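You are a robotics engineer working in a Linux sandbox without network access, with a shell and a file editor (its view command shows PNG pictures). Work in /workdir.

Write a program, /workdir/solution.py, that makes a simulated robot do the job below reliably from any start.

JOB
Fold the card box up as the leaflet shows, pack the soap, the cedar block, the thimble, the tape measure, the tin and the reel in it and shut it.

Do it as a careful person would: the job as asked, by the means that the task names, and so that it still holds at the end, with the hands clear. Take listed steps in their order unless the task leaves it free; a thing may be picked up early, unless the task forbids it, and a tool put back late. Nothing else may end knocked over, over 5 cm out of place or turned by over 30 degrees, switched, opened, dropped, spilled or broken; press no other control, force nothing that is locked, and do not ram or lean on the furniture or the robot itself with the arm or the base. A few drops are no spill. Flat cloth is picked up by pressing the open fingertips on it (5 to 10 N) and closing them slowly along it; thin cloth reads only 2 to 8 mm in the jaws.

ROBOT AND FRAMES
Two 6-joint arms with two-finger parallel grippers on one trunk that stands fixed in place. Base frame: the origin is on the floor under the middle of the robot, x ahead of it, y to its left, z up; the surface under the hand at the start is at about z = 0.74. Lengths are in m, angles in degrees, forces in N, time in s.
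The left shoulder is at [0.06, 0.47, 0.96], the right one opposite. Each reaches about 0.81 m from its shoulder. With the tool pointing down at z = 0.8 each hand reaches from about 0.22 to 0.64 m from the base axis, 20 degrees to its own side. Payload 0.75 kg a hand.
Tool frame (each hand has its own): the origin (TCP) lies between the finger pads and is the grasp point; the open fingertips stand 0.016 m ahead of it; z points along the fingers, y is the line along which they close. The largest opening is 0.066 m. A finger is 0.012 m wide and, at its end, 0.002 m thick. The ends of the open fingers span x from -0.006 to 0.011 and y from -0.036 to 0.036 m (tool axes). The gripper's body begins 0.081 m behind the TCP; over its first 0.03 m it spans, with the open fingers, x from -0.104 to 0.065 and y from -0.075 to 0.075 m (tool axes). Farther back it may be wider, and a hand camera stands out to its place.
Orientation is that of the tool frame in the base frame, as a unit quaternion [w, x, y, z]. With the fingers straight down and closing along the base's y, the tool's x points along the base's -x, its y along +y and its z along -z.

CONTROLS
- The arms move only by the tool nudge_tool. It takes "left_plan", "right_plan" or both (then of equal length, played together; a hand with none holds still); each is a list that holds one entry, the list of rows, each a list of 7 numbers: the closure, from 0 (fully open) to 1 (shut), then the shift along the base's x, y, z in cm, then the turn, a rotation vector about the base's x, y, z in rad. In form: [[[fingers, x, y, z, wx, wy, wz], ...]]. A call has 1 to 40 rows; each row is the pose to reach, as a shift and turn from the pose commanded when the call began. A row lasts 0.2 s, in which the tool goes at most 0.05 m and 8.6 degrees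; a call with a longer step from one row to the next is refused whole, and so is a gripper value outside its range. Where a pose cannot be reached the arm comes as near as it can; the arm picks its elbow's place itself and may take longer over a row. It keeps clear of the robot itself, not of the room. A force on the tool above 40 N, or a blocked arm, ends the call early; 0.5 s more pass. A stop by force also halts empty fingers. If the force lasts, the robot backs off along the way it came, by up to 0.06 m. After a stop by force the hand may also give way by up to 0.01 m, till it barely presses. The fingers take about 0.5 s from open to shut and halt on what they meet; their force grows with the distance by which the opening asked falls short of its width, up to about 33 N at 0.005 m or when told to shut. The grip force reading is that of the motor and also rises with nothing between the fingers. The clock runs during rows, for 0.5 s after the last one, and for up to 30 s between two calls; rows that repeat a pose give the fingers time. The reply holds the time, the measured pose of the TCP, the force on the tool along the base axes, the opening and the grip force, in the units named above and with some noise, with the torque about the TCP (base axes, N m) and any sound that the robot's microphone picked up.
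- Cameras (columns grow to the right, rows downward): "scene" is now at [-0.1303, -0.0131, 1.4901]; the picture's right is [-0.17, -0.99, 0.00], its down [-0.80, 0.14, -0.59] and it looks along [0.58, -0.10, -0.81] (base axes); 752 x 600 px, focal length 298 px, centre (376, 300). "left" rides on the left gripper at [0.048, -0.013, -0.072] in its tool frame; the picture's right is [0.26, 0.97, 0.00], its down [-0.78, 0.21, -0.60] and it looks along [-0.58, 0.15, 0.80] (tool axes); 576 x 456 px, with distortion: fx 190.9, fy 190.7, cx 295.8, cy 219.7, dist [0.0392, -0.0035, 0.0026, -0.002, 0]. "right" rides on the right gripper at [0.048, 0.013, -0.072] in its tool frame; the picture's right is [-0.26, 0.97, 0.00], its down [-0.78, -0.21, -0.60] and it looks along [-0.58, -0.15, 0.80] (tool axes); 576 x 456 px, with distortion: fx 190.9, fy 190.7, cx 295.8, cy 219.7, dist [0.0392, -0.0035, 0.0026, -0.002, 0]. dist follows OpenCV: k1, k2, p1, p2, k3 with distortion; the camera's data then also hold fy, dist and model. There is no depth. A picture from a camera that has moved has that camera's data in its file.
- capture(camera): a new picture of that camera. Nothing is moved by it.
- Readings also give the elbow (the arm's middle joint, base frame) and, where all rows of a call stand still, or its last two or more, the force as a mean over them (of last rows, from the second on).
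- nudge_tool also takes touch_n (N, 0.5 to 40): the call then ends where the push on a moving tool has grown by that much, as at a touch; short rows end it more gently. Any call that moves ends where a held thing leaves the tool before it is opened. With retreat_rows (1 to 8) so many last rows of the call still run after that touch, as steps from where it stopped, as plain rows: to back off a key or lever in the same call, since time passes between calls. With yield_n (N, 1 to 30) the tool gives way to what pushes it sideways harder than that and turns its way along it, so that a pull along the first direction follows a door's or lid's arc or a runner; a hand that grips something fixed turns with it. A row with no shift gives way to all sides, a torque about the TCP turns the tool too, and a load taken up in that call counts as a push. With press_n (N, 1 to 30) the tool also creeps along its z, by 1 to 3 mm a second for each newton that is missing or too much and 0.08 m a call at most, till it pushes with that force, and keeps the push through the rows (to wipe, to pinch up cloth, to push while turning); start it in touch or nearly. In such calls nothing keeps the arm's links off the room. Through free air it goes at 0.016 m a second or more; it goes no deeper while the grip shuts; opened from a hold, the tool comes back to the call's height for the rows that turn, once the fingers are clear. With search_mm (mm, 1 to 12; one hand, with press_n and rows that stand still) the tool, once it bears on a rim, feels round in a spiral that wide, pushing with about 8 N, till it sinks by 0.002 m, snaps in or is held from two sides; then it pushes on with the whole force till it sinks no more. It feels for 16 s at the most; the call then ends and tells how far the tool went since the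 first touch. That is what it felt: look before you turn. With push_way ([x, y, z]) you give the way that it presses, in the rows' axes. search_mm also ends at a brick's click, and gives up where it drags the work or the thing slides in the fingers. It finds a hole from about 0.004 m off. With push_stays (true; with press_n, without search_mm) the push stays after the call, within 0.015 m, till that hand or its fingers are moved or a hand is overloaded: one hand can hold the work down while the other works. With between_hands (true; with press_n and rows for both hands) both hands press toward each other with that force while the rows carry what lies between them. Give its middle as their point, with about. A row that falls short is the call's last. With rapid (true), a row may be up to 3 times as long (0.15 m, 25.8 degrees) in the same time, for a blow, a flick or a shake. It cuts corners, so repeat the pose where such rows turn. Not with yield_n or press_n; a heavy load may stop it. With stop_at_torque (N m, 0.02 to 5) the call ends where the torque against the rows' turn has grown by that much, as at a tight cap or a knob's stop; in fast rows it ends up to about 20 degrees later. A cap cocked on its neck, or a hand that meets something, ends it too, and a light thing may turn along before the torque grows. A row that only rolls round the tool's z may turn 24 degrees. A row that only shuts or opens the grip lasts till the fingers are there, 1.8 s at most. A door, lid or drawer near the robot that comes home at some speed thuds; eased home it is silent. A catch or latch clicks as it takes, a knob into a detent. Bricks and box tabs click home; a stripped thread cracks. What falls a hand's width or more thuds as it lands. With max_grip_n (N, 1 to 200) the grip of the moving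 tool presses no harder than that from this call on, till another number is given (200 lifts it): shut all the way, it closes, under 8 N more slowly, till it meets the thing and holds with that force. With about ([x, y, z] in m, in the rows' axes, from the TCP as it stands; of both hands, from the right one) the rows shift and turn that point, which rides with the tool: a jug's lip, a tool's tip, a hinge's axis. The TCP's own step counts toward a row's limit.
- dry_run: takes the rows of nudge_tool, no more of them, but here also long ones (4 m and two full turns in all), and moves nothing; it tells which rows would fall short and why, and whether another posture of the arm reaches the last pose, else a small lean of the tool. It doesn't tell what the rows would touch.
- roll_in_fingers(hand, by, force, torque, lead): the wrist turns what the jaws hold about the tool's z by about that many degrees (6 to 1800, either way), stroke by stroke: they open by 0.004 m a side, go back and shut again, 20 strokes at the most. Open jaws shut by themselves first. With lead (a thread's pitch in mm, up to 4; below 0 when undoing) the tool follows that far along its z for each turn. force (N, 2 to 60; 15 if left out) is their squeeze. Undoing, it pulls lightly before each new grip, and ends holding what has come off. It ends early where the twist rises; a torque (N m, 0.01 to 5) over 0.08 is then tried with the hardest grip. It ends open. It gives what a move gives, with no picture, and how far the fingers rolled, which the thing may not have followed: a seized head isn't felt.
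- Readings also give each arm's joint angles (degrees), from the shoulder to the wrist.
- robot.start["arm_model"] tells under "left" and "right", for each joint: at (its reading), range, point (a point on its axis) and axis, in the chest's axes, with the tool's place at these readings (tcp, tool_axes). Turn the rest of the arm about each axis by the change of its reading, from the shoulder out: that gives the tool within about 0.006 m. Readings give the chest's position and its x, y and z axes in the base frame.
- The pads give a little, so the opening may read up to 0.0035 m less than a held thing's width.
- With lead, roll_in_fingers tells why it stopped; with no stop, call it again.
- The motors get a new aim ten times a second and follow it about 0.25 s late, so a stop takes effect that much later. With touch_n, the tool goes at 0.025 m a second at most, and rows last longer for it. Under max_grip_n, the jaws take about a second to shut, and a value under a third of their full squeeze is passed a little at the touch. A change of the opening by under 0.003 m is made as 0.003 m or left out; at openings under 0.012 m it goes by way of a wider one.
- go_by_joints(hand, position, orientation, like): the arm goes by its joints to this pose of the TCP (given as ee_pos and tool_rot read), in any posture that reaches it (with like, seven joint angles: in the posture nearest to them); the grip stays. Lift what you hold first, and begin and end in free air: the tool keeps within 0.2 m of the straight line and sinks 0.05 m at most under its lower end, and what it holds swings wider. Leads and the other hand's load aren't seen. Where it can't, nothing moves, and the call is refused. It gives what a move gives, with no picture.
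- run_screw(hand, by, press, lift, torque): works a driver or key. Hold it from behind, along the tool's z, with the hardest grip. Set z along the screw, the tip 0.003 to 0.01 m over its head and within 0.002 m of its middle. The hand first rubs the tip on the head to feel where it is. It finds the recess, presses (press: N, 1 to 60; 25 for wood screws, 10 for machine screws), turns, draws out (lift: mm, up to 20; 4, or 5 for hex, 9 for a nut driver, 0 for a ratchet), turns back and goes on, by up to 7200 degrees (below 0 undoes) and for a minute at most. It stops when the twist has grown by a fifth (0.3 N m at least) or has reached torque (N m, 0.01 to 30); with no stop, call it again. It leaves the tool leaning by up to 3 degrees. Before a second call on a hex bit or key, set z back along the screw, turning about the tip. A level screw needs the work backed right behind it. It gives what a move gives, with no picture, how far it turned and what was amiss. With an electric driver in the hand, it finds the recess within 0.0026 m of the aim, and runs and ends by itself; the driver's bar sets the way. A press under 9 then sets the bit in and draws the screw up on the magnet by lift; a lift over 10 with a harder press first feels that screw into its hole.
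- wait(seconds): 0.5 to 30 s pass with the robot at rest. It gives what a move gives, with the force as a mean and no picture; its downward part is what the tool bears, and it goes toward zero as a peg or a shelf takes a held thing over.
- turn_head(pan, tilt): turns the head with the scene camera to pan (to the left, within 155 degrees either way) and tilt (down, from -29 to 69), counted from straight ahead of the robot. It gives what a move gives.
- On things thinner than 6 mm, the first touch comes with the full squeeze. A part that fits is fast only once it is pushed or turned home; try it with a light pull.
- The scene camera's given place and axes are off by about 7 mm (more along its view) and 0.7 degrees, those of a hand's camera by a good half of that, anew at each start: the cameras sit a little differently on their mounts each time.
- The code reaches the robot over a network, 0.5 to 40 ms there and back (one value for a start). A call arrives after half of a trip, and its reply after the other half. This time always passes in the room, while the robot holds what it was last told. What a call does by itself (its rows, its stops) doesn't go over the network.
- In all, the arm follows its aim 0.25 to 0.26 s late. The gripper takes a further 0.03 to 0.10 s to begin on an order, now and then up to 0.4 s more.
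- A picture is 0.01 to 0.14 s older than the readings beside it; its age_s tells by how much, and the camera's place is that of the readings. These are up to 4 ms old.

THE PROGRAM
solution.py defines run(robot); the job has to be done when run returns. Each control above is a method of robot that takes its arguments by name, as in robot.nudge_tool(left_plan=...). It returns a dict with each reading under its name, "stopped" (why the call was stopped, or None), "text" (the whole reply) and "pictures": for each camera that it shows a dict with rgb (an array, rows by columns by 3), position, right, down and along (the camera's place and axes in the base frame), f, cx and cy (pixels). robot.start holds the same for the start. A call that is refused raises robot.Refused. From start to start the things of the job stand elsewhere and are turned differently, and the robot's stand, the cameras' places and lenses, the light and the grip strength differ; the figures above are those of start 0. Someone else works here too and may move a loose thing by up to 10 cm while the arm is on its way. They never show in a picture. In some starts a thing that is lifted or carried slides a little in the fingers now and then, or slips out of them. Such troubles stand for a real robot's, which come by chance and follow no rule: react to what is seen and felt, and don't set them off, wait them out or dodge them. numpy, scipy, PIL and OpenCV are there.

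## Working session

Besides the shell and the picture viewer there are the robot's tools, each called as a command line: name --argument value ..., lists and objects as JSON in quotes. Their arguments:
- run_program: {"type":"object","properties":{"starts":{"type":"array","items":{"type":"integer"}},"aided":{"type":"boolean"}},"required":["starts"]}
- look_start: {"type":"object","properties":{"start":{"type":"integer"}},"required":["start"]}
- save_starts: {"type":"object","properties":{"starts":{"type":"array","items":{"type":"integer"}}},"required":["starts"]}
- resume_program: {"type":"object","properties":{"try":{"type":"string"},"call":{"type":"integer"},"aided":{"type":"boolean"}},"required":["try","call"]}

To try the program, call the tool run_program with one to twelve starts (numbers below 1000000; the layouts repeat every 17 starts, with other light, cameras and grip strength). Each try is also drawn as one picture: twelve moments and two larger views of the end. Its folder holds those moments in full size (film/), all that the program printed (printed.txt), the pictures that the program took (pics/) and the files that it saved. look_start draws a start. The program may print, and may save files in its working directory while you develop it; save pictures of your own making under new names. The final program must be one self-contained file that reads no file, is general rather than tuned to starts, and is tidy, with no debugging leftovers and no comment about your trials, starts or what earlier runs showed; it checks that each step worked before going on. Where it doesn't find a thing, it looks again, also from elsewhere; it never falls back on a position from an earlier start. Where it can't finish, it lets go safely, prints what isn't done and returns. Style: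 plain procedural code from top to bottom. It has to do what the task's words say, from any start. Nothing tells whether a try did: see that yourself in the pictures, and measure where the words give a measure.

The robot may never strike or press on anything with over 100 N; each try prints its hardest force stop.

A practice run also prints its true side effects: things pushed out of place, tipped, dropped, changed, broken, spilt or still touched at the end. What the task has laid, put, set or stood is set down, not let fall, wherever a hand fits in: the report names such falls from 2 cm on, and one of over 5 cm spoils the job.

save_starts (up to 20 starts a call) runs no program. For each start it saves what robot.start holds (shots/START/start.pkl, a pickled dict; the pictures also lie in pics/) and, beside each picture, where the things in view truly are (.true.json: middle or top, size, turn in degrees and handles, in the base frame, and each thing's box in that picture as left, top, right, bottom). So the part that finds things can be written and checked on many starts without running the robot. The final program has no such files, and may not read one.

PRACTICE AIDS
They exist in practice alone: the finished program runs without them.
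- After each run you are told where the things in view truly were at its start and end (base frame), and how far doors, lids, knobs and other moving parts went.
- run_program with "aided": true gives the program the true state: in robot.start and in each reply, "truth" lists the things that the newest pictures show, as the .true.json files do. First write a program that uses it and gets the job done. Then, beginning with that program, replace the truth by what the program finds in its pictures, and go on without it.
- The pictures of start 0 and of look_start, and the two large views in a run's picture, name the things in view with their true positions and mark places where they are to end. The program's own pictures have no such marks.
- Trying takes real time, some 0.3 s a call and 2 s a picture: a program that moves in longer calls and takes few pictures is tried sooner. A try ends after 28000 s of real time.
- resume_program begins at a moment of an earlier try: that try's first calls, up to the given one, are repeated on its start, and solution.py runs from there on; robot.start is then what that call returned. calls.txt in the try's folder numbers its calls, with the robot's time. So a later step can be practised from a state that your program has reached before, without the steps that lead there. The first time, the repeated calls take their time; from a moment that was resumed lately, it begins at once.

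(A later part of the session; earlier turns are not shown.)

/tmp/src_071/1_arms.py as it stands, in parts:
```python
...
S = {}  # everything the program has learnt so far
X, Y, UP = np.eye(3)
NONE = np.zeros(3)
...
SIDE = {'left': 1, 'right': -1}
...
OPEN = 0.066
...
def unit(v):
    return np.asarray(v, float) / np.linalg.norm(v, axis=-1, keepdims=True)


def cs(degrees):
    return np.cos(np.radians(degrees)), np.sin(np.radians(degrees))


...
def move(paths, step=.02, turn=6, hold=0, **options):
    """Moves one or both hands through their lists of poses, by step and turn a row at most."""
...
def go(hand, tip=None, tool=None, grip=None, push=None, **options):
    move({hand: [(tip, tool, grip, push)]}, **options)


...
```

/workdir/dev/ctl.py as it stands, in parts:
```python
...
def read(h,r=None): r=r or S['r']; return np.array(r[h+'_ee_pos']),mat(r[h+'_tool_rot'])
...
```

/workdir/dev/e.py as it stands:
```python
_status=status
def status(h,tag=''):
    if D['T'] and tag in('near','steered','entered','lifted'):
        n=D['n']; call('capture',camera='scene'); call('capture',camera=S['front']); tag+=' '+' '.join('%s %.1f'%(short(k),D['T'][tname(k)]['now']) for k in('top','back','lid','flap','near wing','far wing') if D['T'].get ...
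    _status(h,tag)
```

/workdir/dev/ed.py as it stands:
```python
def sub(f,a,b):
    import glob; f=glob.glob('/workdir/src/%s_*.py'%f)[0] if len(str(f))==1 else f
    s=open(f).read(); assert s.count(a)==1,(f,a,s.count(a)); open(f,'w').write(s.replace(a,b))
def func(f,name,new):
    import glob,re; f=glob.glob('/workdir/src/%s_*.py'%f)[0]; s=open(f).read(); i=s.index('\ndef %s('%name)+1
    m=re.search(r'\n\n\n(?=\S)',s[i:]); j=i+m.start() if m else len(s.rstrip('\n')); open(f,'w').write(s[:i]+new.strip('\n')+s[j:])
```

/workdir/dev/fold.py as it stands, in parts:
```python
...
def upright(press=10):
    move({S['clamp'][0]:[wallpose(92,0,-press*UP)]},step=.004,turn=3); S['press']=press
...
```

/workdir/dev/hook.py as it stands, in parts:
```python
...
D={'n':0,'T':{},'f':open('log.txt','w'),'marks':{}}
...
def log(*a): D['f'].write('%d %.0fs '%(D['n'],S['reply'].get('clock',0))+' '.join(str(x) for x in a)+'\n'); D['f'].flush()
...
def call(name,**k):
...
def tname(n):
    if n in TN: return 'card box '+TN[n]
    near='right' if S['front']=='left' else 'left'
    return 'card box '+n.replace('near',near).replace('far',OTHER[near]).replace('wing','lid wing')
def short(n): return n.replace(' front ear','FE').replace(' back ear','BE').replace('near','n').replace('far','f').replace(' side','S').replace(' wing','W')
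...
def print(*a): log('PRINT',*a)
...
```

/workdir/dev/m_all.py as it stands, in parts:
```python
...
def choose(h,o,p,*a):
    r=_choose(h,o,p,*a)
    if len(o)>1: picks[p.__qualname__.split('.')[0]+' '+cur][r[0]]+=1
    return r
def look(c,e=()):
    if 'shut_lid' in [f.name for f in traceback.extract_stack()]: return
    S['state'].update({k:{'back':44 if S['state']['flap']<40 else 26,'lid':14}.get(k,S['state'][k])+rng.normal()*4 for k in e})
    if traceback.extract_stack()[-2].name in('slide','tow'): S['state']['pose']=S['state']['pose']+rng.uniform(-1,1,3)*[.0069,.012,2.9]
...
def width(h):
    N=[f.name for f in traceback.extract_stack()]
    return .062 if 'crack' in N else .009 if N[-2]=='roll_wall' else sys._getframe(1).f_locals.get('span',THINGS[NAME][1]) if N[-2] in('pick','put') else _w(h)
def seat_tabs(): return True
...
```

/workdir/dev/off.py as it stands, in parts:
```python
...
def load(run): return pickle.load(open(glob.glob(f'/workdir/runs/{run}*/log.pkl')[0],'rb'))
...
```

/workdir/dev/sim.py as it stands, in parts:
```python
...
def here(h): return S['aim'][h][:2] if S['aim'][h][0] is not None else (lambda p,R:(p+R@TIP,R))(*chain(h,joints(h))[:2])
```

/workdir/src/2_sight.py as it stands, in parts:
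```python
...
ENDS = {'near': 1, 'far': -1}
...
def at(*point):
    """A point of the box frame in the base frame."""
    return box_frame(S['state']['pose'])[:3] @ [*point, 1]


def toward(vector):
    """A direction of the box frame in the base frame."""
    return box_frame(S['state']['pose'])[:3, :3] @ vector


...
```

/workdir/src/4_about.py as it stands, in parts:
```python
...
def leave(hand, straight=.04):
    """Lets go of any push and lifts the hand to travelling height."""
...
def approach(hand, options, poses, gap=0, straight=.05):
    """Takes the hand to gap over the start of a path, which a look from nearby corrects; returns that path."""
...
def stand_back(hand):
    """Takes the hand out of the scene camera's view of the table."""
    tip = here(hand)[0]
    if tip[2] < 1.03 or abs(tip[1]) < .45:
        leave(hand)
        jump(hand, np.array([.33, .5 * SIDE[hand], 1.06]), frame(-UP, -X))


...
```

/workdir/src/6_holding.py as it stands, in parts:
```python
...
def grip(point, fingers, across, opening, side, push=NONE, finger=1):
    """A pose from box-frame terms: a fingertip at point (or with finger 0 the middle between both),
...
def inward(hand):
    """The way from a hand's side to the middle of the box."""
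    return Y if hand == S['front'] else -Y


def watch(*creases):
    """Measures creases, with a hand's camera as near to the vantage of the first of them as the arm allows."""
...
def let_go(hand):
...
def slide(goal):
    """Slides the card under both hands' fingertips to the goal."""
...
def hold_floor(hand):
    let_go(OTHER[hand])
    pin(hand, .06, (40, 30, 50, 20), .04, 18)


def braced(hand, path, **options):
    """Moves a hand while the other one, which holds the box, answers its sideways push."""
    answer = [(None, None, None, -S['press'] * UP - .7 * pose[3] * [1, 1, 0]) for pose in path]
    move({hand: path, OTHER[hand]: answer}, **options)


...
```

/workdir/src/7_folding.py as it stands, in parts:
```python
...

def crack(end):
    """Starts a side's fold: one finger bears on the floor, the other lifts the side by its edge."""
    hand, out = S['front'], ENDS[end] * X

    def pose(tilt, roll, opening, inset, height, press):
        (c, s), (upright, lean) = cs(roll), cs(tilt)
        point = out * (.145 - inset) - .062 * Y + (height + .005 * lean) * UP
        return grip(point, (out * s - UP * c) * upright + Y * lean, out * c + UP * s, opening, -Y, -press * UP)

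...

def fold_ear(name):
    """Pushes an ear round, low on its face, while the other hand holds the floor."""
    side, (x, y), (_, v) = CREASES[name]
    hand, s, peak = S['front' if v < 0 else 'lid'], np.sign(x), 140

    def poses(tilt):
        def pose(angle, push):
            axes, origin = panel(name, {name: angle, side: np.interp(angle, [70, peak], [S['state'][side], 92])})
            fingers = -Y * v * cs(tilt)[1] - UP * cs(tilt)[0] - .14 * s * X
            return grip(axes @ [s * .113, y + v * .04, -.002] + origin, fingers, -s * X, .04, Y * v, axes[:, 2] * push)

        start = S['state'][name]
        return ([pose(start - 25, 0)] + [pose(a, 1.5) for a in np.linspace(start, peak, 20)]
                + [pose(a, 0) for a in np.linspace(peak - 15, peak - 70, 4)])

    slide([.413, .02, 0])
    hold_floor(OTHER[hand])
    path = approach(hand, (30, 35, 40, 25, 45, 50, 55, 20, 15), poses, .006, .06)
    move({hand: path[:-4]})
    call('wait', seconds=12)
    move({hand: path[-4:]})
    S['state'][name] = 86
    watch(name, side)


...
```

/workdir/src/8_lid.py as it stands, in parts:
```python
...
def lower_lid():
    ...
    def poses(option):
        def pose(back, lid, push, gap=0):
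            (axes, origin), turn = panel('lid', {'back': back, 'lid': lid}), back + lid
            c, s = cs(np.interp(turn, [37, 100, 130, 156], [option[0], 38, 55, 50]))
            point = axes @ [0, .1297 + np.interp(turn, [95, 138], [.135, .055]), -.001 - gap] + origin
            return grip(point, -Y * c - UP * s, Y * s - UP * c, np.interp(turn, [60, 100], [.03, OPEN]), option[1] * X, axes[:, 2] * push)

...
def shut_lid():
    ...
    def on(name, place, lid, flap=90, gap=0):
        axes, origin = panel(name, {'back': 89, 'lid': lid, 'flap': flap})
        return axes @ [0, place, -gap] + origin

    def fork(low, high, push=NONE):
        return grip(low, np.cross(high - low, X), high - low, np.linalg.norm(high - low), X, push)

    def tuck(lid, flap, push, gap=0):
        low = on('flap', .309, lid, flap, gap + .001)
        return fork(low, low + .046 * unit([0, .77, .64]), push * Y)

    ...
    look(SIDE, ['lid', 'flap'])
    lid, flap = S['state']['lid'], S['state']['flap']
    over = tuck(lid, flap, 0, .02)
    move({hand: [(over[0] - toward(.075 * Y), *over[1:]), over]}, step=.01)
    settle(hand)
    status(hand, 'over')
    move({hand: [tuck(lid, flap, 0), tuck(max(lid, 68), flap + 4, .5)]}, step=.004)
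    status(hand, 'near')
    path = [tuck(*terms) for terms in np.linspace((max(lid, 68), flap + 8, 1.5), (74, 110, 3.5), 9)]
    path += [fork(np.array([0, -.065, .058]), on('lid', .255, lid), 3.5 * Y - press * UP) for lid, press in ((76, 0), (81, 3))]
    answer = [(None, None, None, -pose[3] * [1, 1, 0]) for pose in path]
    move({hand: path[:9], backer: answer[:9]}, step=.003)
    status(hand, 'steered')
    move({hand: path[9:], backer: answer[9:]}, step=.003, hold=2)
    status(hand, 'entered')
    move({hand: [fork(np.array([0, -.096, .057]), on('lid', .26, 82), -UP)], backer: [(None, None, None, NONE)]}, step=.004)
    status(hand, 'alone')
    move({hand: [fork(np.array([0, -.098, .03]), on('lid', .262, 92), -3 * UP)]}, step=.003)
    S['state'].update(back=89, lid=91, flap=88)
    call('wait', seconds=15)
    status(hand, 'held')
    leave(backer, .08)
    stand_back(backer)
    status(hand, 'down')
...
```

```bash
cd /workdir && grep -v "chose\|locate" runs/081_start9/log.txt | cut -c1-150 | grep -v "look [lr]* .*| $" | head -150
```

```text
28 31s MARK calibrate
44 55s    put soap l tip [  70.5 -405.8    6.1] err [0.9 1.2 0.1] F [-1.  0.  1.] w 0.0355 f 8.3
63 79s    put reel l tip [ -17.6 -422.3    5.6] err [ 1.7 -0.8 -0.4] F [-0.  0.  2.] w 0.0265 f 8.8
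79 102s    put tin l tip [ -71.5 -480.4    9.1] err [0.2 0.3 1.4] F [ 1. -1.  1.] w 0.0411 f 8.4
93 124s    put cedar block r tip [-220.4  435.6   10.8] err [-0.5 -0.5  3. ] F [3. 2. 3.] w 0.0554 f 7.8
98 130s MARK clear_table
141 189s    crack 6.5 l tip [113.  -62.3   6.2] err [-0.1 -0.3 -0.2] F [ 4. -4. 18.] w 0.0588 f 9.5
143 203s    crack 9.5 l tip [112.2 -62.2   7.9] err [-0.7 -0.2  0. ] F [ 5. -2. 18.] w 0.0587 f 9.1
156 222s look lr 0.93 0.494 0.052 -1.9 err 0 -4 0.1 | nS 126(1)
157 223s    lag -6 l tip [ 46.2 -46.8  29.3] err [-6.4 -6.8 -1. ] F [ 5. -4.  1.] w 0.0296 f 0.1
159 239s    peak l tip [ 45.6 -45.5  29.1] err [-7.1 -5.5 -1.2] F [ 2. -1.  1.] w 0.0296 f 0.1
165 244s look l 0.92 0.496 0.052 -2.2 err 2 -4 -0.2 | nS 5(1)
175 265s    crack 6.5 l tip [112.3 -63.    6.2] err [-0.9 -1.  -0.2] F [ 5. -3. 18.] w 0.0592 f 9.5
177 279s    crack 9.5 l tip [112.  -62.8   8. ] err [-0.9 -0.8  0.1] F [ 3. -1. 18.] w 0.0587 f 9.6
191 300s    lag 1 l tip [ 52.7 -39.6  31. ] err [-0.   0.4  0.6] F [ 6. -2.  3.] w 0.0303 f 0.5
193 315s    peak l tip [ 51.3 -39.7  30.1] err [-1.4  0.3 -0.3] F [ 5. -1.  3.] w 0.0304 f 2.0
199 320s look l 0.99 0.504 0.047 -5.2 err 4 -8 -0.2 | nS 84(80)
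199 320s MARK fold_side near
248 380s    crack 6.5 l tip [-113.   -64.1    6.7] err [-0.3 -2.1  0.2] F [-2. -1. 13.] w 0.0615 f 8.9
250 394s    crack 9.5 l tip [-112.8  -64.4    8.2] err [-0.2 -2.4  0. ] F [-4.  1. 13.] w 0.0614 f 9.2
263 414s look lr 0.83 0.383 0.065 4.9 err 7 -7 -1.1 | fS 126(16)
264 415s    lag -16 l tip [-42.6 -38.   25.8] err [10.1  2.  -7.5] F [-3.  1. -2.] w 0.0304 f 0.1
266 430s    peak l tip [-41.1 -38.2  26.7] err [11.6  1.8 -6.6] F [-1.  0. -1.] w 0.0304 f 0.0
272 437s look l 0.93 0.381 0.065 5.5 err 4 -7 -0.5 | fS 19(16)
314 483s    lag 2 l tip [-53.5 -42.3  33.9] err [-0.8 -2.3  1. ] F [-6.  3.  0.] w 0.0308 f 2.5
316 498s    peak l tip [-51.7 -43.   34. ] err [ 1.  -3.   1.2] F [-4. -0.  0.] w 0.0308 f 2.3
322 504s look l 0.94 0.382 0.061 5.5 err 4 -6 -0.5 | fS 81(80)
322 504s MARK fold_side far
361 560s look r 0.92 0.413 0.025 0.8 err 4 -5 -0.2 | nS 70(71) nBE 92(89)
361 560s MARK fold_ear near back ear
375 591s look r 0.93 0.413 0.025 0.8 err 3 -5 -0.2 | fS 75(72) fBE 88(87)
375 591s MARK fold_ear far back ear
396 630s look l 0.97 0.414 0.026 0.9 err 4 -6 -0.1 | nS 70(72) nFE 87(89)
396 630s MARK fold_ear near front ear
410 660s look l 0.97 0.415 0.026 0.9 err 4 -7 -0.1 | fS 76(72) fFE 85(88)
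410 660s MARK fold_ear far front ear
455 714s    front gripped l tip [   2.  -133.2    8.4] err [2.  6.8 1.4] F [-1.  3.  2.] w 0.0032 f 18.6
464 738s look l 0.83 0.451 0.019 0.3 err 3 -6 -0.7 | front 52(51) top 0(9) inner 9(1)
464 738s MARK fold_front
469 744s look l 0.88 0.453 0.020 0.4 err 5 -5 -0.6 | top 0(9) inner 9(1)
474 756s    ! stopped in row 40 (left hand): the held thing left the tool; the commanded pose is now the measured one
479 763s    tilt -13 l tip [  0.3 -73.8  27.3] err [ 0.1 -2.5  1.6] F [-1.  2.  2.] w 0.0114 f 30.0
480 766s    ! heard: click, click
480 766s    tilt 7 l tip [  0.2 -76.2  25.1] err [-0.1 -2.4 -2.2] F [ 1. -5. 11.] w 0.0092 f 29.8
486 772s look l 0.83 0.455 0.018 -0.8 err 2 -6 -0.8 | front 89(90) inner 105(99)
486 772s MARK roll_wall
519 832s look r 0.86 0.439 0.089 0.1 err 4 -5 -0.9 | back 44(44) lid 13(13)
519 832s MARK raise_lid
532 846s    panel taken r tip [120.2 179.1 134.1] err [-0.5 -0.3 -0.9] F [ 0. -1.  1.] w 0.0019 f 29.9
543 876s look r 0.93 0.436 0.093 -0.0 err 3 -6 -0.0 | back 45(43) lid 8? flap -10(-14) nW 88?
543 876s MARK bend_wing near wing
556 895s    ! stopped in row 16 (right hand): the held thing left the tool; the commanded pose is now the measured one
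558 908s    squeezed r tip [ 67.8 180.2 127.6] err [-2.  -1.6  3.9] F [ 0. -1. -3.] w 0.0073 f 3.9
564 917s look r 0.96 0.436 0.097 0.1 err 3 -6 0.1 | back 43(41) lid 9(11) nW 96(96)
564 917s MARK squeeze_wing near wing
582 935s    panel taken r tip [-121.3  191.   125.7] err [-0.6  0.3 -1. ] F [-1. -1.  2.] w 0.0019 f 29.9
593 965s look r 0.93 0.452 0.010 -19.7 err 3 -5 -0.7 | back 43(43) lid 10(10) flap -11(-14) fW 85?
593 965s MARK bend_wing far wing
602 979s    ! stopped in row 16 (right hand): the held thing left the tool; the commanded pose is now the measured one
604 992s    squeezed r tip [-72.1 181.9 124.6] err [-2.3 -0.3  1.4] F [-2.  3.  3.] w 0.0046 f 15.1
610 1000s look r 0.93 0.451 0.008 -21.5 err 4 -5 -0.5 | back 41(44) lid 15(13) fW 102?
610 1000s MARK squeeze_wing far wing
627 1016s    panel taken r tip [ 20.1 212.  169.9] err [ 0.1 -0.7 -0.4] F [2. 1. 0.] w 0.0019 f 29.7
640 1048s look l 0.98 0.453 0.006 -12.0 err 2 -6 -1.0 | back 19? lid 13(12) flap 64?
640 1048s MARK bend_flap
658 1068s MARK place_box
680 1101s    put soap l tip [-52.6 -23.4  11.7] err [-0.2 -0.4  1. ] F [0. 1. 1.] w 0.0355 f 9.4
682 1104s MARK pack soap
697 1126s    put reel l tip [ 11.3 -26.    4.2] err [ 2.3 -3.  -4.8] F [ 3. -4.  1.] w 0.0291 f 7.6
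699 1130s MARK pack reel
714 1153s    put tin l tip [ 58.7 -23.9   7.3] err [-0.3 -0.9 -1.7] F [-1.  0.  0.] w 0.0408 f 8.2
716 1156s MARK pack tin
736 1185s    put cedar block r tip [-51.9  34.9  10.5] err [-0.2  0.9  0.7] F [4. 4. 5.] w 0.0296 f 7.9
738 1188s MARK pack cedar block
754 1211s    put tape measure r tip [13.2 36.   7.3] err [0.2 2.  0.3] F [1. 0. 7.] w 0.0449 f 8.0
756 1214s MARK pack tape measure
771 1237s    put thimble r tip [64.9 35.6  9.2] err [-0.1  1.6  0.2] F [ 0. -1. -0.] w 0.0167 f 9.2
773 1240s MARK pack thimble
791 1267s    lowered l tip [  0.7 -78.8  49. ] err [-2.   2.5  2.9] F [ 1. -2.  1.] w 0.01 f 0.7
795 1269s look lr 0.98 0.446 -0.005 0.3 err 1 -5 -0.7 | lid 61(59) flap 58(61)
797 1275s    over l tip [ -1.  -66.8 149.3] err [-1.  -1.   0.1] F [-1. -0. -1.] w 0.0459 f 0.1
800 1278s    near top 80.0 back 90.5 lid 64.3 flap 63.9 nW 96.0 box 0.4450 0.0000 l tip [  0.1 -62.2 112.9] err [0.1 0.5 3.4] F [-1.  1.  2.] w 0.0459
803 1282s    steered top 80.0 back 83.9 lid 68.3 flap 93.3 nW 96.0 box 0.4490 0.0000 l tip [ -5.3 -45.1  97. ] err [-5.3  2.4 14.1] F [  5. -13.   9.]
806 1284s    entered top 80.0 back 85.9 lid 79.2 flap 65.7 nW 94.8 box 0.4510 -0.0020 l tip [ -8.8 -60.3  69.9] err [-8.8 -7.4  4.4] F [  2. -11.   7.
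807 1286s    alone l tip [ -5.2 -73.   68.9] err [-5.2 -2.   4.6] F [ 1. -4.  2.] w 0.0575 f 7.0
809 1304s    held l tip [ -4.3 -75.9  48. ] err [-4.3 -1.9  8.5] F [ 3. -4. 13.] w 0.0546 f 8.3
811 1308s    down l tip [ -4.4 -75.7  48. ] err [-4.4 -1.8  8.5] F [ 3. -6. 14.] w 0.0546 f 8.2
814 1310s    lifted back 88.5 lid 82.9 flap 44.8 nW 94.8 box 0.4470 -0.0010 l tip [  0.1 -80.1  63. ] err [ 0.1 -1.2 -1.5] F [-3.  2. -1.] w 0.0519 f 
820 1319s look l 0.99 0.450 -0.006 0.7 err 3 -5 -0.3 | back 51(50) lid 49(52) flap 90(47)
827 1327s look l 0.99 0.450 -0.007 0.9 err 3 -6 -0.1 | flap 90(47)
837 1337s look r 0.94 0.448 -0.009 0.6 err 1 -8 -0.4 | flap 90(47)
842 1349s    lowered l tip [ -9.1 -87.9  47.6] err [-7.5 -5.6  1.6] F [ 1. -7.  2.] w 0.0111 f 5.8
843 1350s    ! stopped in row 3 (left hand): the held thing left the tool; the commanded pose is now the measured one
848 1353s look lr 0.87 0.464 -0.004 8.2 err 3 -10 0.2 | back 89(72) lid 38(58) flap 70(47)
850 1361s    over l tip [  1.  -24.  200.4] err [1.  0.6 0.6] F [-1.  2.  1.] w 0.0459 f 0.1
853 1367s    near top 83.6 back 72.0 lid 57.6 flap 57.1 nW 95.9 fW 102.9 box 0.4610 0.0070 l tip [  0.7 -58.1 108. ] err [0.7 1.3 2.5] F [-1.  1.  2.]
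856 1370s    steered top 83.6 back 71.3 lid 57.7 flap 77.4 nW 95.9 fW 102.9 box 0.4620 0.0080 l tip [  1.2 -45.8  85.3] err [1.2 1.7 2.4] F [ 4. -6.  
859 1372s    entered top 83.6 back 71.0 lid 58.0 flap 57.1 nW 95.9 box 0.4590 0.0120 l tip [  6.2 -47.9  65.4] err [ 6.2  5.  -0.1] F [ 2. -3.  0.] w 
860 1374s    alone l tip [ -0.6 -72.9  64.1] err [-0.6 -1.9 -0.2] F [ 2. -3.  0.] w 0.0524 f 0.0
862 1392s    held l tip [  0.3 -75.8  35.3] err [ 0.3 -1.8 -4.2] F [1. 0. 2.] w 0.0524 f 0.1
864 1395s    down l tip [  0.2 -76.3  34.8] err [ 0.2 -2.3 -4.6] F [ 1. -1.  2.] w 0.0524 f 0.1
867 1398s    lifted top 83.6 lid 53.5 flap 57.1 box 0.4600 0.0120 l tip [ -0.  -79.   62.2] err [-0.  -0.  -2.3] F [-3.  3. -1.] w 0.0524 f 0.1
873 1406s look l 0.99 0.463 0.006 6.5 err 3 -6 -0.5 | back 56? lid 46(54) flap 87(57)
880 1415s look l 0.99 0.463 0.006 6.5 err 3 -6 -0.5 | lid 46(54) flap 87(57)
890 1425s look r 0.87 0.466 0.001 6.0 err 5 -9 -1.0 | lid 46(53) flap 87(57)
894 1434s    lowered l tip [ -1.9 -83.8  54.4] err [-5.1  0.7  8.3] F [ 3. -6.  6.] w 0.01 f 0.0
898 1437s look lr 0.91 0.477 0.003 6.5 err 7 -11 -4.5 | back 89(72) lid 47(62) flap 87(57) nW 96(113) fW 102(114)
900 1443s    over l tip [ -1.1 -44.7 168.9] err [-1.1 -0.1 -0.5] F [ 2. -2.  0.] w 0.0459 f 0.1
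903 1447s    near top 83.6 back 62.8 lid 92.7 flap 63.0 nW 163.8 fW 164.8 box 0.4700 0.0150 l tip [  0.5 -52.  103. ] err [0.5 1.2 2.1] F [-1.  1.  2.
906 1450s    steered top 83.6 back 62.5 lid 95.5 flap 86.3 fW 167.5 box 0.4700 0.0150 l tip [ -1.1 -42.6  86.9] err [-1.1  4.9  4.1] F [ 1. -3.  2.] w
909 1452s    entered top 83.6 back 68.0 lid 99.4 flap 88.9 fW 172.0 box 0.4690 0.0120 l tip [  0.7 -47.7  69.7] err [0.7 5.2 4.2] F [ 2. -5.  4.] w 0.
910 1454s    alone l tip [  3.3 -62.5  68.9] err [3.3 8.5 4.6] F [1. 0. 3.] w 0.052 f 1.3
912 1472s    held l tip [ -0.6 -66.7  54.7] err [-0.6  7.3 15.2] F [ 5. -5. 18.] w 0.0519 f 1.3
914 1475s    down l tip [ -1.  -67.1  54.1] err [-1.   6.9 14.7] F [ 5. -7. 18.] w 0.0517 f 0.9
917 1478s    lifted top 83.6 back 80.6 lid 90.9 flap 83.8 fW 169.9 box 0.4710 0.0130 l tip [  0.7 -77.3  62.2] err [ 0.7  1.7 -2.3] F [-2.  4. -0.] w 
923 1486s look l 0.96 0.473 0.014 6.8 err 4 -7 -0.2 | back 53? lid 58(60) flap 84(57) nW 96(104)
930 1495s look l 0.99 0.472 0.014 6.7 err 3 -7 -0.3 | flap 84(57)
936 1502s look r 0.99 0.474 0.013 6.6 err 4 -6 -0.4 | flap 84(57) nW 96(103)
941 1512s    lowered l tip [ -0.7 -78.4  54. ] err [-2.8  2.6  7.9] F [ 4. -8.  9.] w 0.0088 f 0.2
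945 1514s look lr 0.88 0.474 0.012 6.5 err 3 -7 -0.5 | back 89(82) lid 72(80) flap 53(57) nBE 92(158) nW 96(132) fBE 88(169) fW 102(113)
947 1519s    over l tip [  0.4 -79.  117.3] err [ 0.4  0.2 -0.3] F [ 1. -0.  0.] w 0.0462 f 0.0
950 1521s    near top 83.5 back 82.4 lid 80.5 flap 57.1 fW 113.4 box 0.4710 0.0200 l tip [  0.6 -66.2 100.5] err [0.6 0.8 1. ] F [ 2. -2.  0.] w 0.046
953 1524s    steered top 83.5 back 82.6 lid 82.9 flap 93.4 fW 112.7 box 0.4710 0.0200 l tip [ -1.7 -48.3  85.4] err [-1.7 -0.8  2.6] F [ 3. -7.  1.] w
956 1527s    entered top 83.5 back 82.0 lid 87.8 flap 91.9 fW 113.0 box 0.4720 0.0200 l tip [ -1.7 -54.7  66.2] err [-1.7 -1.8  0.7] F [ 3. -6.  3.] w
957 1528s    alone l tip [  1.4 -68.7  66.4] err [1.4 2.4 2.1] F [ 2. -2.  2.] w 0.0517 f 0.3
959 1546s    held l tip [  0.9 -70.2  44.1] err [0.9 3.8 4.6] F [1. 1. 8.] w 0.052 f 1.5
961 1550s    down l tip [  0.9 -70.3  44. ] err [0.9 3.7 4.5] F [ 1. -1. 10.] w 0.052 f 1.5
964 1552s    lifted top 83.5 back 80.1 lid 91.3 flap 83.3 fW 113.7 box 0.4700 0.0230 l tip [  2.8 -78.9  62.7] err [ 2.8  0.1 -1.8] F [-2.  2. -1.] w 
970 1561s look l 0.97 0.474 0.018 7.0 err 4 -6 -0.0 | back 50? lid 61(60) flap 82(58) nW 96(104)
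977 1570s look l 0.99 0.473 0.017 6.9 err 3 -7 -0.1 | flap 82(58)
984 1577s look r 0.99 0.476 0.015 6.2 err 4 -6 -0.8 | flap 82(58)
988 1587s    lowered l tip [  0.1 -79.9  48.3] err [-3.4  2.   2.2] F [ 1. -4.  4.] w 0.01 f 0.1
992 1589s look lr 0.91 0.477 0.016 6.2 err 4 -5 -0.8 | lid 72(71) flap 50(58) nBE 92(158) nW 96(132) fW 102(111)
993 1593s    over l tip [  0.2 -78.8 120.8] err [ 0.2 -0.3 -0.1] F [ 2. -2.  1.] w 0.0461 f 0.1
996 1595s    near top 83.6 back 89.5 lid 71.8 flap 57.6 fW 111.4 box 0.4730 0.0210 l tip [  0.7 -67.1 104. ] err [0.7 0.3 1.9] F [ 2. -2.  1.] w 0.046
999 1599s    steered top 83.5 back 90.4 lid 74.4 flap 104.4 fW 110.9 box 0.4740 0.0220 l tip [ -4.1 -49.3  84.4] err [-4.1 -1.8  1.6] F [ 3. -7.  1.] 
1000 1602s    ! stopped in row 10 (left hand): the held thing left the tool; the commanded pose is now the measured one
1004 1604s    entered top 83.5 back 88.4 lid 81.3 flap 106.5 fW 112.0 box 0.4740 0.0220 l tip [ -4.3 -54.5  66.5] err [-4.3 -1.6  1. ] F [ 1. -5.  3.]
1005 1605s    alone l tip [  2.  -68.2  66.2] err [2.  2.8 1.9] F [ 2. -1.  2.] w 0.0525 f 0.9
1007 1623s    held l tip [  1.3 -68.5  43.1] err [1.3 5.4 3.7] F [-1.  3.  7.] w 0.053 f 2.7
1009 1626s    down l tip [  1.3 -68.7  42.9] err [1.3 5.3 3.5] F [0. 1. 8.] w 0.053 f 1.8
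1012 1629s    lifted top 83.5 back 83.2 lid 88.2 flap 87.2 nW 117.6 fW 108.2 box 0.4730 0.0260 l tip [  2.4 -77.7  62.2] err [ 2.4  1.3 -2.2] F [-2.  
1018 1638s look l 0.99 0.476 0.021 6.8 err 3 -5 -0.2 | back 81(83) lid 106(88) flap 84(87) nW 96(117) fW 102(108)
1024 1645s look l 0.99 0.475 0.020 6.7 err 2 -6 -0.3 | lid 106(88) nW 96(117) fW 102(108)
1031 1652s look r 0.97 0.478 0.019 6.6 err 5 -6 -0.4 | lid 106(88) nBE 92(172) nW 96(114) fW 102(108)
1039 1665s    lowered l tip [ -1.2 -80.5  48.7] err [-3.5  0.7  2.7] F [ 2. -2.  1.] w 0.0122 f 0.1
1043 1667s look lr 0.95 0.478 0.020 7.6 err 3 -6 -0.4 | lid 74(72) flap 60(61) nBE 92(170) nW 96(109)
1045 1672s    over l tip [ -0.5 -80.1 107.7] err [-0.5  0.7 -0.5] F [ 3. -1.  1.] w 0.0456 f 0.1
1048 1674s    near top 83.6 back 90.5 lid 73.1 flap 61.1 nW 109.3 box 0.4750 0.0260 l tip [ -0.8 -64.7  94.9] err [-0.8  1.3  2.8] F [ 2. -3.  0.] w 0
1051 1676s    steered top 83.6 back 86.5 lid 82.0 flap 69.1 nW 109.9 box 0.4790 0.0260 l tip [ -4.7 -53.9  85. ] err [-4.7 -6.4  2.1] F [  7. -13.   6
```

```bash
cd /workdir && python3 - <<'E'
import pickle,glob,re
for run in ['069_start0','069_start1','069_start13','069_start6','069_start9','070_start1','070_start13','071_start1','071_start13','072_start0','072_start1','081_start1','081_start6','081_start13','081_start9']:
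    L=open(f'runs/{run}/log.txt').read().split('\n'); cr=[l for l in L if 'crack' in l and 'chose' not in l and 'tip' in l]
    if not cr: continue
    print('==',run); F=sorted(glob.glob(f'runs/{run}/dv/*.pkl')); out=[]
    for l in cr:
        n=int(l.split()[0])
        nxt=[f for f in F if int(f[-8:-4])>n][:2]; a={}
        for f in nxt:
            for t in pickle.load(open(f,'rb'))['truth'] or []:
                if t['name'].endswith('side'): a[t['name'][9]]=t['now']
        out.append('%d r%s w%s %s'%(n,l.split()[3],l.split(' w ')[1].split()[0],a))
    print('; '.join(out[1::2][:8]) if '9.5' in out[min(1,len(out)-1)] else '; '.join(out[:8]))
E
```

```text
== 071_start1Traceback (most recent call last):
  File "<stdin>", line 11, in <module>
KeyError: 'now'
```

```bash
cd /workdir && python3 - <<'E'
import pickle,glob,re
for run in ['071_start1','071_start13','072_start0','072_start1','081_start1','081_start6','081_start13','081_start9']:
    L=open(f'runs/{run}/log.txt').read().split('\n'); cr=[l for l in L if 'crack' in l and 'chose' not in l and 'tip' in l]
    if not cr: continue
    print('==',run); F=sorted(glob.glob(f'runs/{run}/dv/*.pkl')); out=[]
    for l in cr:
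        n=int(l.split()[0])
        nxt=[f for f in F if int(f[-8:-4])>n][:2]; a={}
        for f in nxt:
            for t in pickle.load(open(f,'rb'))['truth'] or []:
                if t['name'].endswith(' side'): a[t['name'][9]]=t['now']
        out.append('%d r%s w%s %s'%(n,l.split()[3],l.split(' w ')[1].split()[0],a))
    print('; '.join(out[1::2][:7]))
E
grep -h "lag\|MARK\|nS\|fS" runs/072_start[01]/log.txt runs/071_start1*/log.txt | cut -c1-130 | head -30
```

```text
== 071_start1
132 r9.5 w0.0605 {'r': 61.3, 'l': 0.0}; 215 r6.5 w0.0598 {'r': 65.4, 'l': 4.4}; 219 r12 w0.0592 {'r': 65.4, 'l': 4.4}
== 071_start13
133 r9.5 w0.0616 {'r': 78.6, 'l': 0.0}; 230 r6.5 w0.0616 {'l': 0.1, 'r': 78.2}
== 072_start0
137 r9.5 w0.0614 {'r': 2.2, 'l': 0.0}; 174 r9.5 w0.0621 {'r': 4.8, 'l': 0.0}; 237 r9.5 w0.0629 {'l': 2.7, 'r': 80.9}
== 081_start1
135 r9.5 w0.0574 {'r': 0.1, 'l': 0.0}; 168 r9.5 w0.0598 {'r': 0.1, 'l': 0.0}; 201 r9.5 w0.0581 {'r': 0.1, 'l': 0.0}; 234 r9.5 w0.0584 {'r': 0.1, 'l': 0.0}; 295 r9.5 w0.0588 {'r': 0.1, 'l': 0.0}; 328 r9.5 w0.0595 {'r': 0.1, 'l': 0.0}
== 081_start6
111 r9.5 w0.0591 {'l': 0.1, 'r': 0.0}; 144 r9.5 w0.0587 {'l': 0.1, 'r': 0.0}; 208 r9.5 w0.0607 {'l': 0.1, 'r': 0.0}; 277 r9.5 w0.0598 {'l': 0.1, 'r': 0.0}; 310 r9.5 w0.0596 {'l': 0.1, 'r': 0.0}; 371 r9.5 w0.0596 {'l': 0.0, 'r': 0.0}
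== 081_start13
121 r9.5 w0.0 {'r': 0.0, 'l': 0.0}; 189 r9.5 w0.0 {'r': 0.0, 'l': 0.0}; 224 r9.5 w0.0 {'r': 0.0, 'l': 0.0}; 259 r9.5 w0.0 {'r': 0.0, 'l': 0.0}; 329 r9.5 w0.0 {'r': 0.0, 'l': 0.0}; 397 r9.5 w0.0 {'r': 0.0, 'l': 0.0}
== 081_start9
143 r9.5 w0.0587 {'r': 0.1, 'l': 0.0}; 177 r9.5 w0.0587 {'r': 2.9, 'l': 0.0}; 250 r9.5 w0.0614 {'l': 2.3, 'r': 80.3}
89 123s MARK clear
149 215s look lr 0.92 0.447 0.058 -1.4 err -8 -2 0.6 | nS 126(2)
150 215s    lag -4 l tip [ 47.7 -43.2  30.2] err [-5.  -3.2 -0.2] F [ 1. -0.  0.] w 0.0302
158 236s look l 0.91 0.449 0.058 -1.8 err -6 -2 0.2 | nS 3(2)
186 293s look lr 0.91 0.452 0.056 -3.0 err -6 -3 -0.0 | nS 126(134)
187 294s    lag 1 l tip [ 51.1 -38.9  32.7] err [-1.5  1.1  2.3] F [ 5. -3.  4.] w 0.0309
195 315s look l 0.91 0.452 0.057 -3.1 err -6 -2 -0.1 | nS 80(81)
195 315s MARK near
250 400s look lr 0.95 0.354 0.063 1.8 err -5 -2 -0.2 | fS 126(133)
251 401s    lag 1 l tip [-53.5 -39.7  32.2] err [-0.9  0.3  0.1] F [-7.  4.  1.] w 0.0307
259 422s look l 0.85 0.354 0.064 2.3 err -4 -2 0.3 | fS 83(81)
259 422s MARK far
299 484s look r 0.96 0.407 0.026 -0.1 err -5 -2 -0.1 | nS 73(72) nBE 90(88)
313 513s look r 0.96 0.407 0.027 -0.0 err -6 -1 -0.0 | fS 77(74) fBE 92(87)
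335 552s look l 0.96 0.407 0.025 0.2 err -6 -4 0.2 | nS 74(73) nFE 87(88)
350 582s look l 0.97 0.407 0.025 0.2 err -6 -5 0.2 | fS 74(73) fFE 87(88) fBE 92(87)
350 582s MARK ears
396 653s MARK front
419 691s look l 0.93 0.419 0.015 -2.3 err -6 -1 -0.3 | front 54(52) top 37(55) inner 66(32) nS 92(82) fS 74(81)
424 696s look r 0.92 0.416 0.014 -2.2 err -9 -2 -0.2 | top 37(55) inner 66(32) nS 92(82) fBE 92(86)
446 734s look l 0.95 0.416 0.012 -2.8 err -6 -2 0.2 | front 54(52) top 37(51) inner 66(48) nS 92(82) fS 74(81)
451 738s look r 0.94 0.414 0.012 -2.8 err -8 -2 0.2 | top 37(51) inner 66(48) nS 92(82) fBE 92(87)
474 777s look l 0.96 0.415 0.006 -3.6 err -7 -2 -0.6 | front 52(52) inner 66(55) nS 92(82) fS 74(81)
479 782s look r 0.94 0.413 0.006 -3.7 err -9 -2 -0.7 | inner 66(55) nS 92(82) fBE 92(87)
502 822s look l 0.96 0.412 0.003 -3.6 err -7 -2 -0.6 | front 52(52) inner 66(55) nS 92(82) fS 74(81)
507 826s look r 0.95 0.411 0.004 -3.8 err -8 -1 -0.8 | inner 66(55) nS 92(82) fBE 92(87)
530 865s look l 0.96 0.412 -0.001 -4.2 err -6 -4 -0.2 | front 52(52) inner 66(56) nS 92(82) fS 74(81)
90 125s MARK clear
149 240s look sl 0.90 0.458 0.051 1.3 err -5 1 -0.7 | nS 63(61)
177 289s look sl 0.81 0.469 0.037 -13.5 err -4 1 -0.5 | nS 66(66)
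```

```bash
cd /workdir && python3 - <<'E'
exec(open('dev/ed.py').read())
s=open('src/7_folding.py').read()
a,b=s.index('def crack(end):'),s.index('def fold_ear(')
s=s[:a]+'''def under_side(hand, end, tilt, angle, radius, push):
    """A pose with the outer fingertip behind a side that stands at this angle."""
    out, way = ENDS[end] * X, inward(hand)
    (c, s), (upright, lean) = cs(np.interp(angle, [40, 90], [-18, 0])), cs(tilt)
    y, opening = (-.04, .03) if hand == S['front'] else (.062, .045)
    point = out * (.0965 + radius * cs(angle)[0]) + y * Y + UP * (radius * cs(angle)[1] + .005 * lean + .0005)
    return grip(point, (out * s - UP * c) * upright + way * lean, -out * c - UP * s, opening, -way, push)


def pushing_side(hand, end, tilt, angle):
    (c, s), out = cs(angle), ENDS[end] * X
    push = np.interp(angle, [0, 15, 45], [.8, 2.5, 4.1]) * (UP * c - out * s) - np.interp(angle, [0, 25, 60], [7, 5, 0]) * out
    return under_side(hand, end, tilt, angle, np.interp(angle, [15, 50], [.0445, .0415]), push)


def crack(end):
    """Starts a side's fold.  The front hand bears on the floor with one finger and lifts the side by its edge
    with the other, just enough for the lid hand to get a fingertip under it."""
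    hand, lifter, out = S['front'], S['lid'], ENDS[end] * X

    def pose(tilt, roll, opening, inset, height, press):
        (c, s), (upright, lean) = cs(roll), cs(tilt)
        point = out * (.145 - inset) - .068 * Y + (height + .005 * lean) * UP
        return grip(point, (out * s - UP * c) * upright + Y * lean, out * c + UP * s, opening, -Y, -press * UP)

    def poses(tilt):
        return [pose(tilt, -5, OPEN, .062, .006, 3), pose(tilt, -5, OPEN, .065, .006, 2), pose(tilt, 10, .06, .06, .003, 0)]

    def lifts(tilt):
        return ([under_side(lifter, end, tilt, 0, radius, push) for radius, push in ((.0555, -UP), (.0445, -4 * out))]
                + [pushing_side(lifter, end, tilt, angle) for angle in range(3, 64, 4)]
                + [under_side(lifter, end, tilt, 20, .06, NONE)])

    for either in SIDE:
        let_go(either)
    stand_back(lifter)
    tilt = choose(hand, (6, 9, 12), poses)[0]
    move({hand: approach(hand, [tilt], poses, .008)[:2]}, step=.002)
    inset = (at(*(.145 * out)) - here(hand)[0]) @ toward(out) + OPEN / 2
    move({hand: [pose(tilt, -2, OPEN, inset, .003, 18)]}, step=.002, turn=2)
    path = approach(lifter, (42, 46, 38), lifts, .006)
    move({lifter: path[:1]}, step=.003)
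    go(hand, grip=1., hold=4, max_grip_n=11)
    span, S['press'] = width(hand), 18
    tip, tool, _, push = pose(tilt, 7.5, span, inset, .003, 18)
    go(hand, tip, tool, 1., push, turn=2)
    status(hand, 'pinched')
    move({lifter: path[1:2]}, step=.004)
    status(lifter, 'under')
    lifted = span > .05 and width(hand) > span - .005
    go(hand, grip=0.)
    if lifted:
        braced(lifter, path[2:-1])
        call('wait', seconds=3)
        status(lifter, 'raised')
        braced(lifter, path[-1:], step=.008)
        S['state'][end + ' side'] = 30
    leave(lifter)
    leave(hand)


def sweep(end):
    """Gets a fingertip under a side and folds it well past upright."""
    hand, out, name, peak = S['front'], ENDS[end] * X, end + ' side', 134
    start = max(0, S['state'][name] - 20)

    def poses(tilt):
        return ([under_side(hand, end, tilt, start, .0545, -UP)]
                + [pushing_side(hand, end, tilt, angle) for angle in np.linspace(start, peak, 30)])

    tilt = choose(hand, range(0, 50, 5), poses)[0]
    path = approach(hand, [tilt], poses, .006)
    braced(hand, path[:2], step=.003)
    braced(hand, path[2:])
    S['state'][name] = peak - 8
    look(SIDE)
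    tip, tool, opening, push = pushing_side(hand, end, tilt, peak)
    braced(hand, [(tip, tool, opening, push)])
    finger = here(hand)[0] - at(*(.0815 * out))
    lag = peak - np.degrees(np.arctan2(finger[2] - .005 * cs(tilt)[1], finger @ toward(out)))
    status(hand, 'lag %.0f' % lag)
    braced(hand, [(tip, tool, opening, push * np.clip(1 + lag / 16, 1, 2))])
    call('wait', seconds=14)
    status(hand, 'peak')
    braced(hand, [under_side(hand, end, tilt, peak - 20, .0415, -out), under_side(hand, end, tilt, peak / 2, .0445, NONE)])
    S['state'][name] = 78


def fold_side(end):
    name = end + ' side'
    slide([max(.448, S['edge'] + .16) if end == 'near' else max(.352, S['edge'] + .05), .06, 0])
    if S['state'][name] < 12:
        crack(end)
        watch(name)
    if S['state'][name] >= 12:
        hold_floor(S['lid'])
        sweep(end)
        watch(name)


'''+s[b:]
open('src/7_folding.py','w').write(s)
sub(8,"return fork(low, low + .046 * unit([0, .77, .64]), push * Y)","return fork(low, low + [0, .036, .0174], push * Y)")
sub(8,"low = on('flap', .309, lid, flap, gap + .001)","low = on('flap', .308, lid, flap, gap + .001)")
sub(8,"[option[0], 38, 55, 50]","[option[0], 38, 55, 57]")
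sub(8,'''    path = [tuck(*terms) for terms in np.linspace((max(lid, 68), flap + 8, 1.5), (74, 110, 3.5), 9)]
    path += [fork(np.array([0, -.065, .058]), on('lid', .255, lid), 3.5 * Y - press * UP) for lid, press in ((76, 0), (81, 3))]
    answer = [(None, None, None, -pose[3] * [1, 1, 0]) for pose in path]
''','''    path = [tuck(*terms) for terms in np.linspace((max(lid, 68), flap + 8, 1.5), (73, 108, 5), 9)]
    path += [fork(np.array([0, -.065, .058]), on('lid', .255, lid), 5 * Y - press * UP) for lid, press in ((77, 1), (81, 3))]
    answer = [(None, None, None, toward(-push * (Y + .35 * UP))) for push in np.minimum(np.linspace(3.5, 10, 11), 8.5)]
''')
sub(8,"backer: [(None, None, None, NONE)]}","backer: [(None, None, None, toward(-2 * Y))]}")
s=open('dev/e.py').read()
s=s.replace("    _status(h,tag)","""    if D['T'] and tag in('pinched','under','raised'):
        n=D['n']; call('capture',camera='scene'); call('capture',camera=S['lid']); tag+=' '+' '.join('%s %.1f'%(short(k),D['T'][tname(k)]['now']) for k in('near side','far side') if D['T'].get(tname(k),{'n':0})['n']>n)
    if tag[:7] in('steered','entered'): _status(S['lid'],'backer')
    _status(h,tag)""")
open('dev/e.py','w').write(s)
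s=open('dev/m_all.py').read().replace("S['state'].update({k:{","S['state'].update({k:{").replace("return .062 if 'crack' in N","return .062 if 'crack' in N")
open('dev/m_all.py','w').write(s)
E
python3 dev/m_all.py 6 2>&1 | cut -c1-220 | head -50
```

```text
0 near the right hand finds no way to reach its work ['fold_side', 'crack', 'approach', 'choose', 'choose'] [ 0.453  0.067 -2.621] 0.24300000000000005 0.6420000000000003
1 near the right hand finds no way to reach its work ['fold_side', 'crack', 'approach', 'choose', 'choose'] [ 0.447  0.062 -1.049] 0.24900000000000005 0.6690000000000005
2 near the right hand finds no way to reach its work ['fold_side', 'crack', 'approach', 'choose', 'choose'] [ 0.453  0.069 -2.553] 0.23400000000000004 0.6750000000000005
3 near the right hand finds no way to reach its work ['fold_side', 'crack', 'approach', 'choose', 'choose'] [0.447 0.058 0.248] 0.25200000000000006 0.6540000000000004
4 near the right hand finds no way to reach its work ['fold_side', 'crack', 'approach', 'choose', 'choose'] [ 0.447  0.061 -1.748] 0.23700000000000004 0.6780000000000004
5 near the right hand finds no way to reach its work ['fold_side', 'crack', 'approach', 'choose', 'choose'] [ 0.454  0.072 -1.375] 0.22500000000000003 0.6270000000000004
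6 near the left hand finds no way to reach its work ['fold_side', 'crack', 'approach', 'choose', 'choose'] [ 0.445  0.065 -0.227] 0.2790000000000001 0.6660000000000004
7 ok 948 s 431 calls 5 0 cpu 2
8 ok 922 s 413 calls 3 0 cpu 2
9 far the right hand finds no way to reach its work ['fold_side', 'crack', 'approach', 'choose', 'choose'] [ 0.377  0.06  -2.471] 0.3240000000000001 0.7290000000000005
10 far the right hand finds no way to reach its work ['fold_side', 'crack', 'approach', 'choose', 'choose'] [0.346 0.07  1.878] 0.24000000000000005 0.6630000000000005
11 ok 986 s 444 calls 4 1 cpu 2
12 near the right hand finds no way to reach its work ['fold_side', 'crack', 'approach', 'choose', 'choose'] [ 0.455  0.067 -1.55 ] 0.2910000000000001 0.7170000000000005
13 ok 963 s 434 calls 3 1 cpu 2
14 near the right hand finds no way to reach its work ['fold_side', 'crack', 'approach', 'choose', 'choose'] [ 0.45   0.048 -1.825] 0.22500000000000003 0.6090000000000004
15 near the right hand finds no way to reach its work ['fold_side', 'crack', 'approach', 'choose', 'choose'] [0.443 0.072 0.535] 0.21000000000000002 0.6060000000000003
16 far the right hand finds no way to reach its work ['fold_side', 'crack', 'approach', 'choose', 'choose'] [0.348 0.049 2.504] 0.21600000000000003 0.6300000000000003
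pin near {25: 34, 40: 7}
crack near {6: 17, 46: 4, 42: 3}
sweep near {0: 6, 10: 1}
pin far {25: 14, 40: 4}
crack far {6: 7, 42: 4}
sweep far {20: 2, 10: 1, 15: 1}
pin near back ear {25: 8, 40: 4}
fold_ear near back ear {35: 2, 30: 2}
fold_ear far back ear {30: 4}
pin near front ear {40: 4}
fold_ear near front ear {30: 4}
fold_ear far front ear {30: 4}
clamp front {30: 3, 35: 1}
roll_wall roll {40: 4}
tow lid {(0.41, 0.08, 0.0): 4}
clamp lid {35: 4}
raise_lid lid {45: 4}
bend_wing near {(10, 15): 2, (20, 15): 1, (10, 5): 1}
squeeze_wing near {35: 1, 28: 3}
bend_wing far {(0, 5): 1, (10, 5): 1, (0, 15): 1, (10, 15): 1}
squeeze_wing far {28: 4}
bend_flap flap {(10, 20): 1, (30, 20): 2, (0, 20): 1}
tow tow {(0.4, 0.0, 0.0): 4}
clamp tow {35: 4}
lower_lid shut {45: 4, (20, 1): 4}
tow near {(0.42, 0.02, -20.0): 3}
pin front {25: 4}
```

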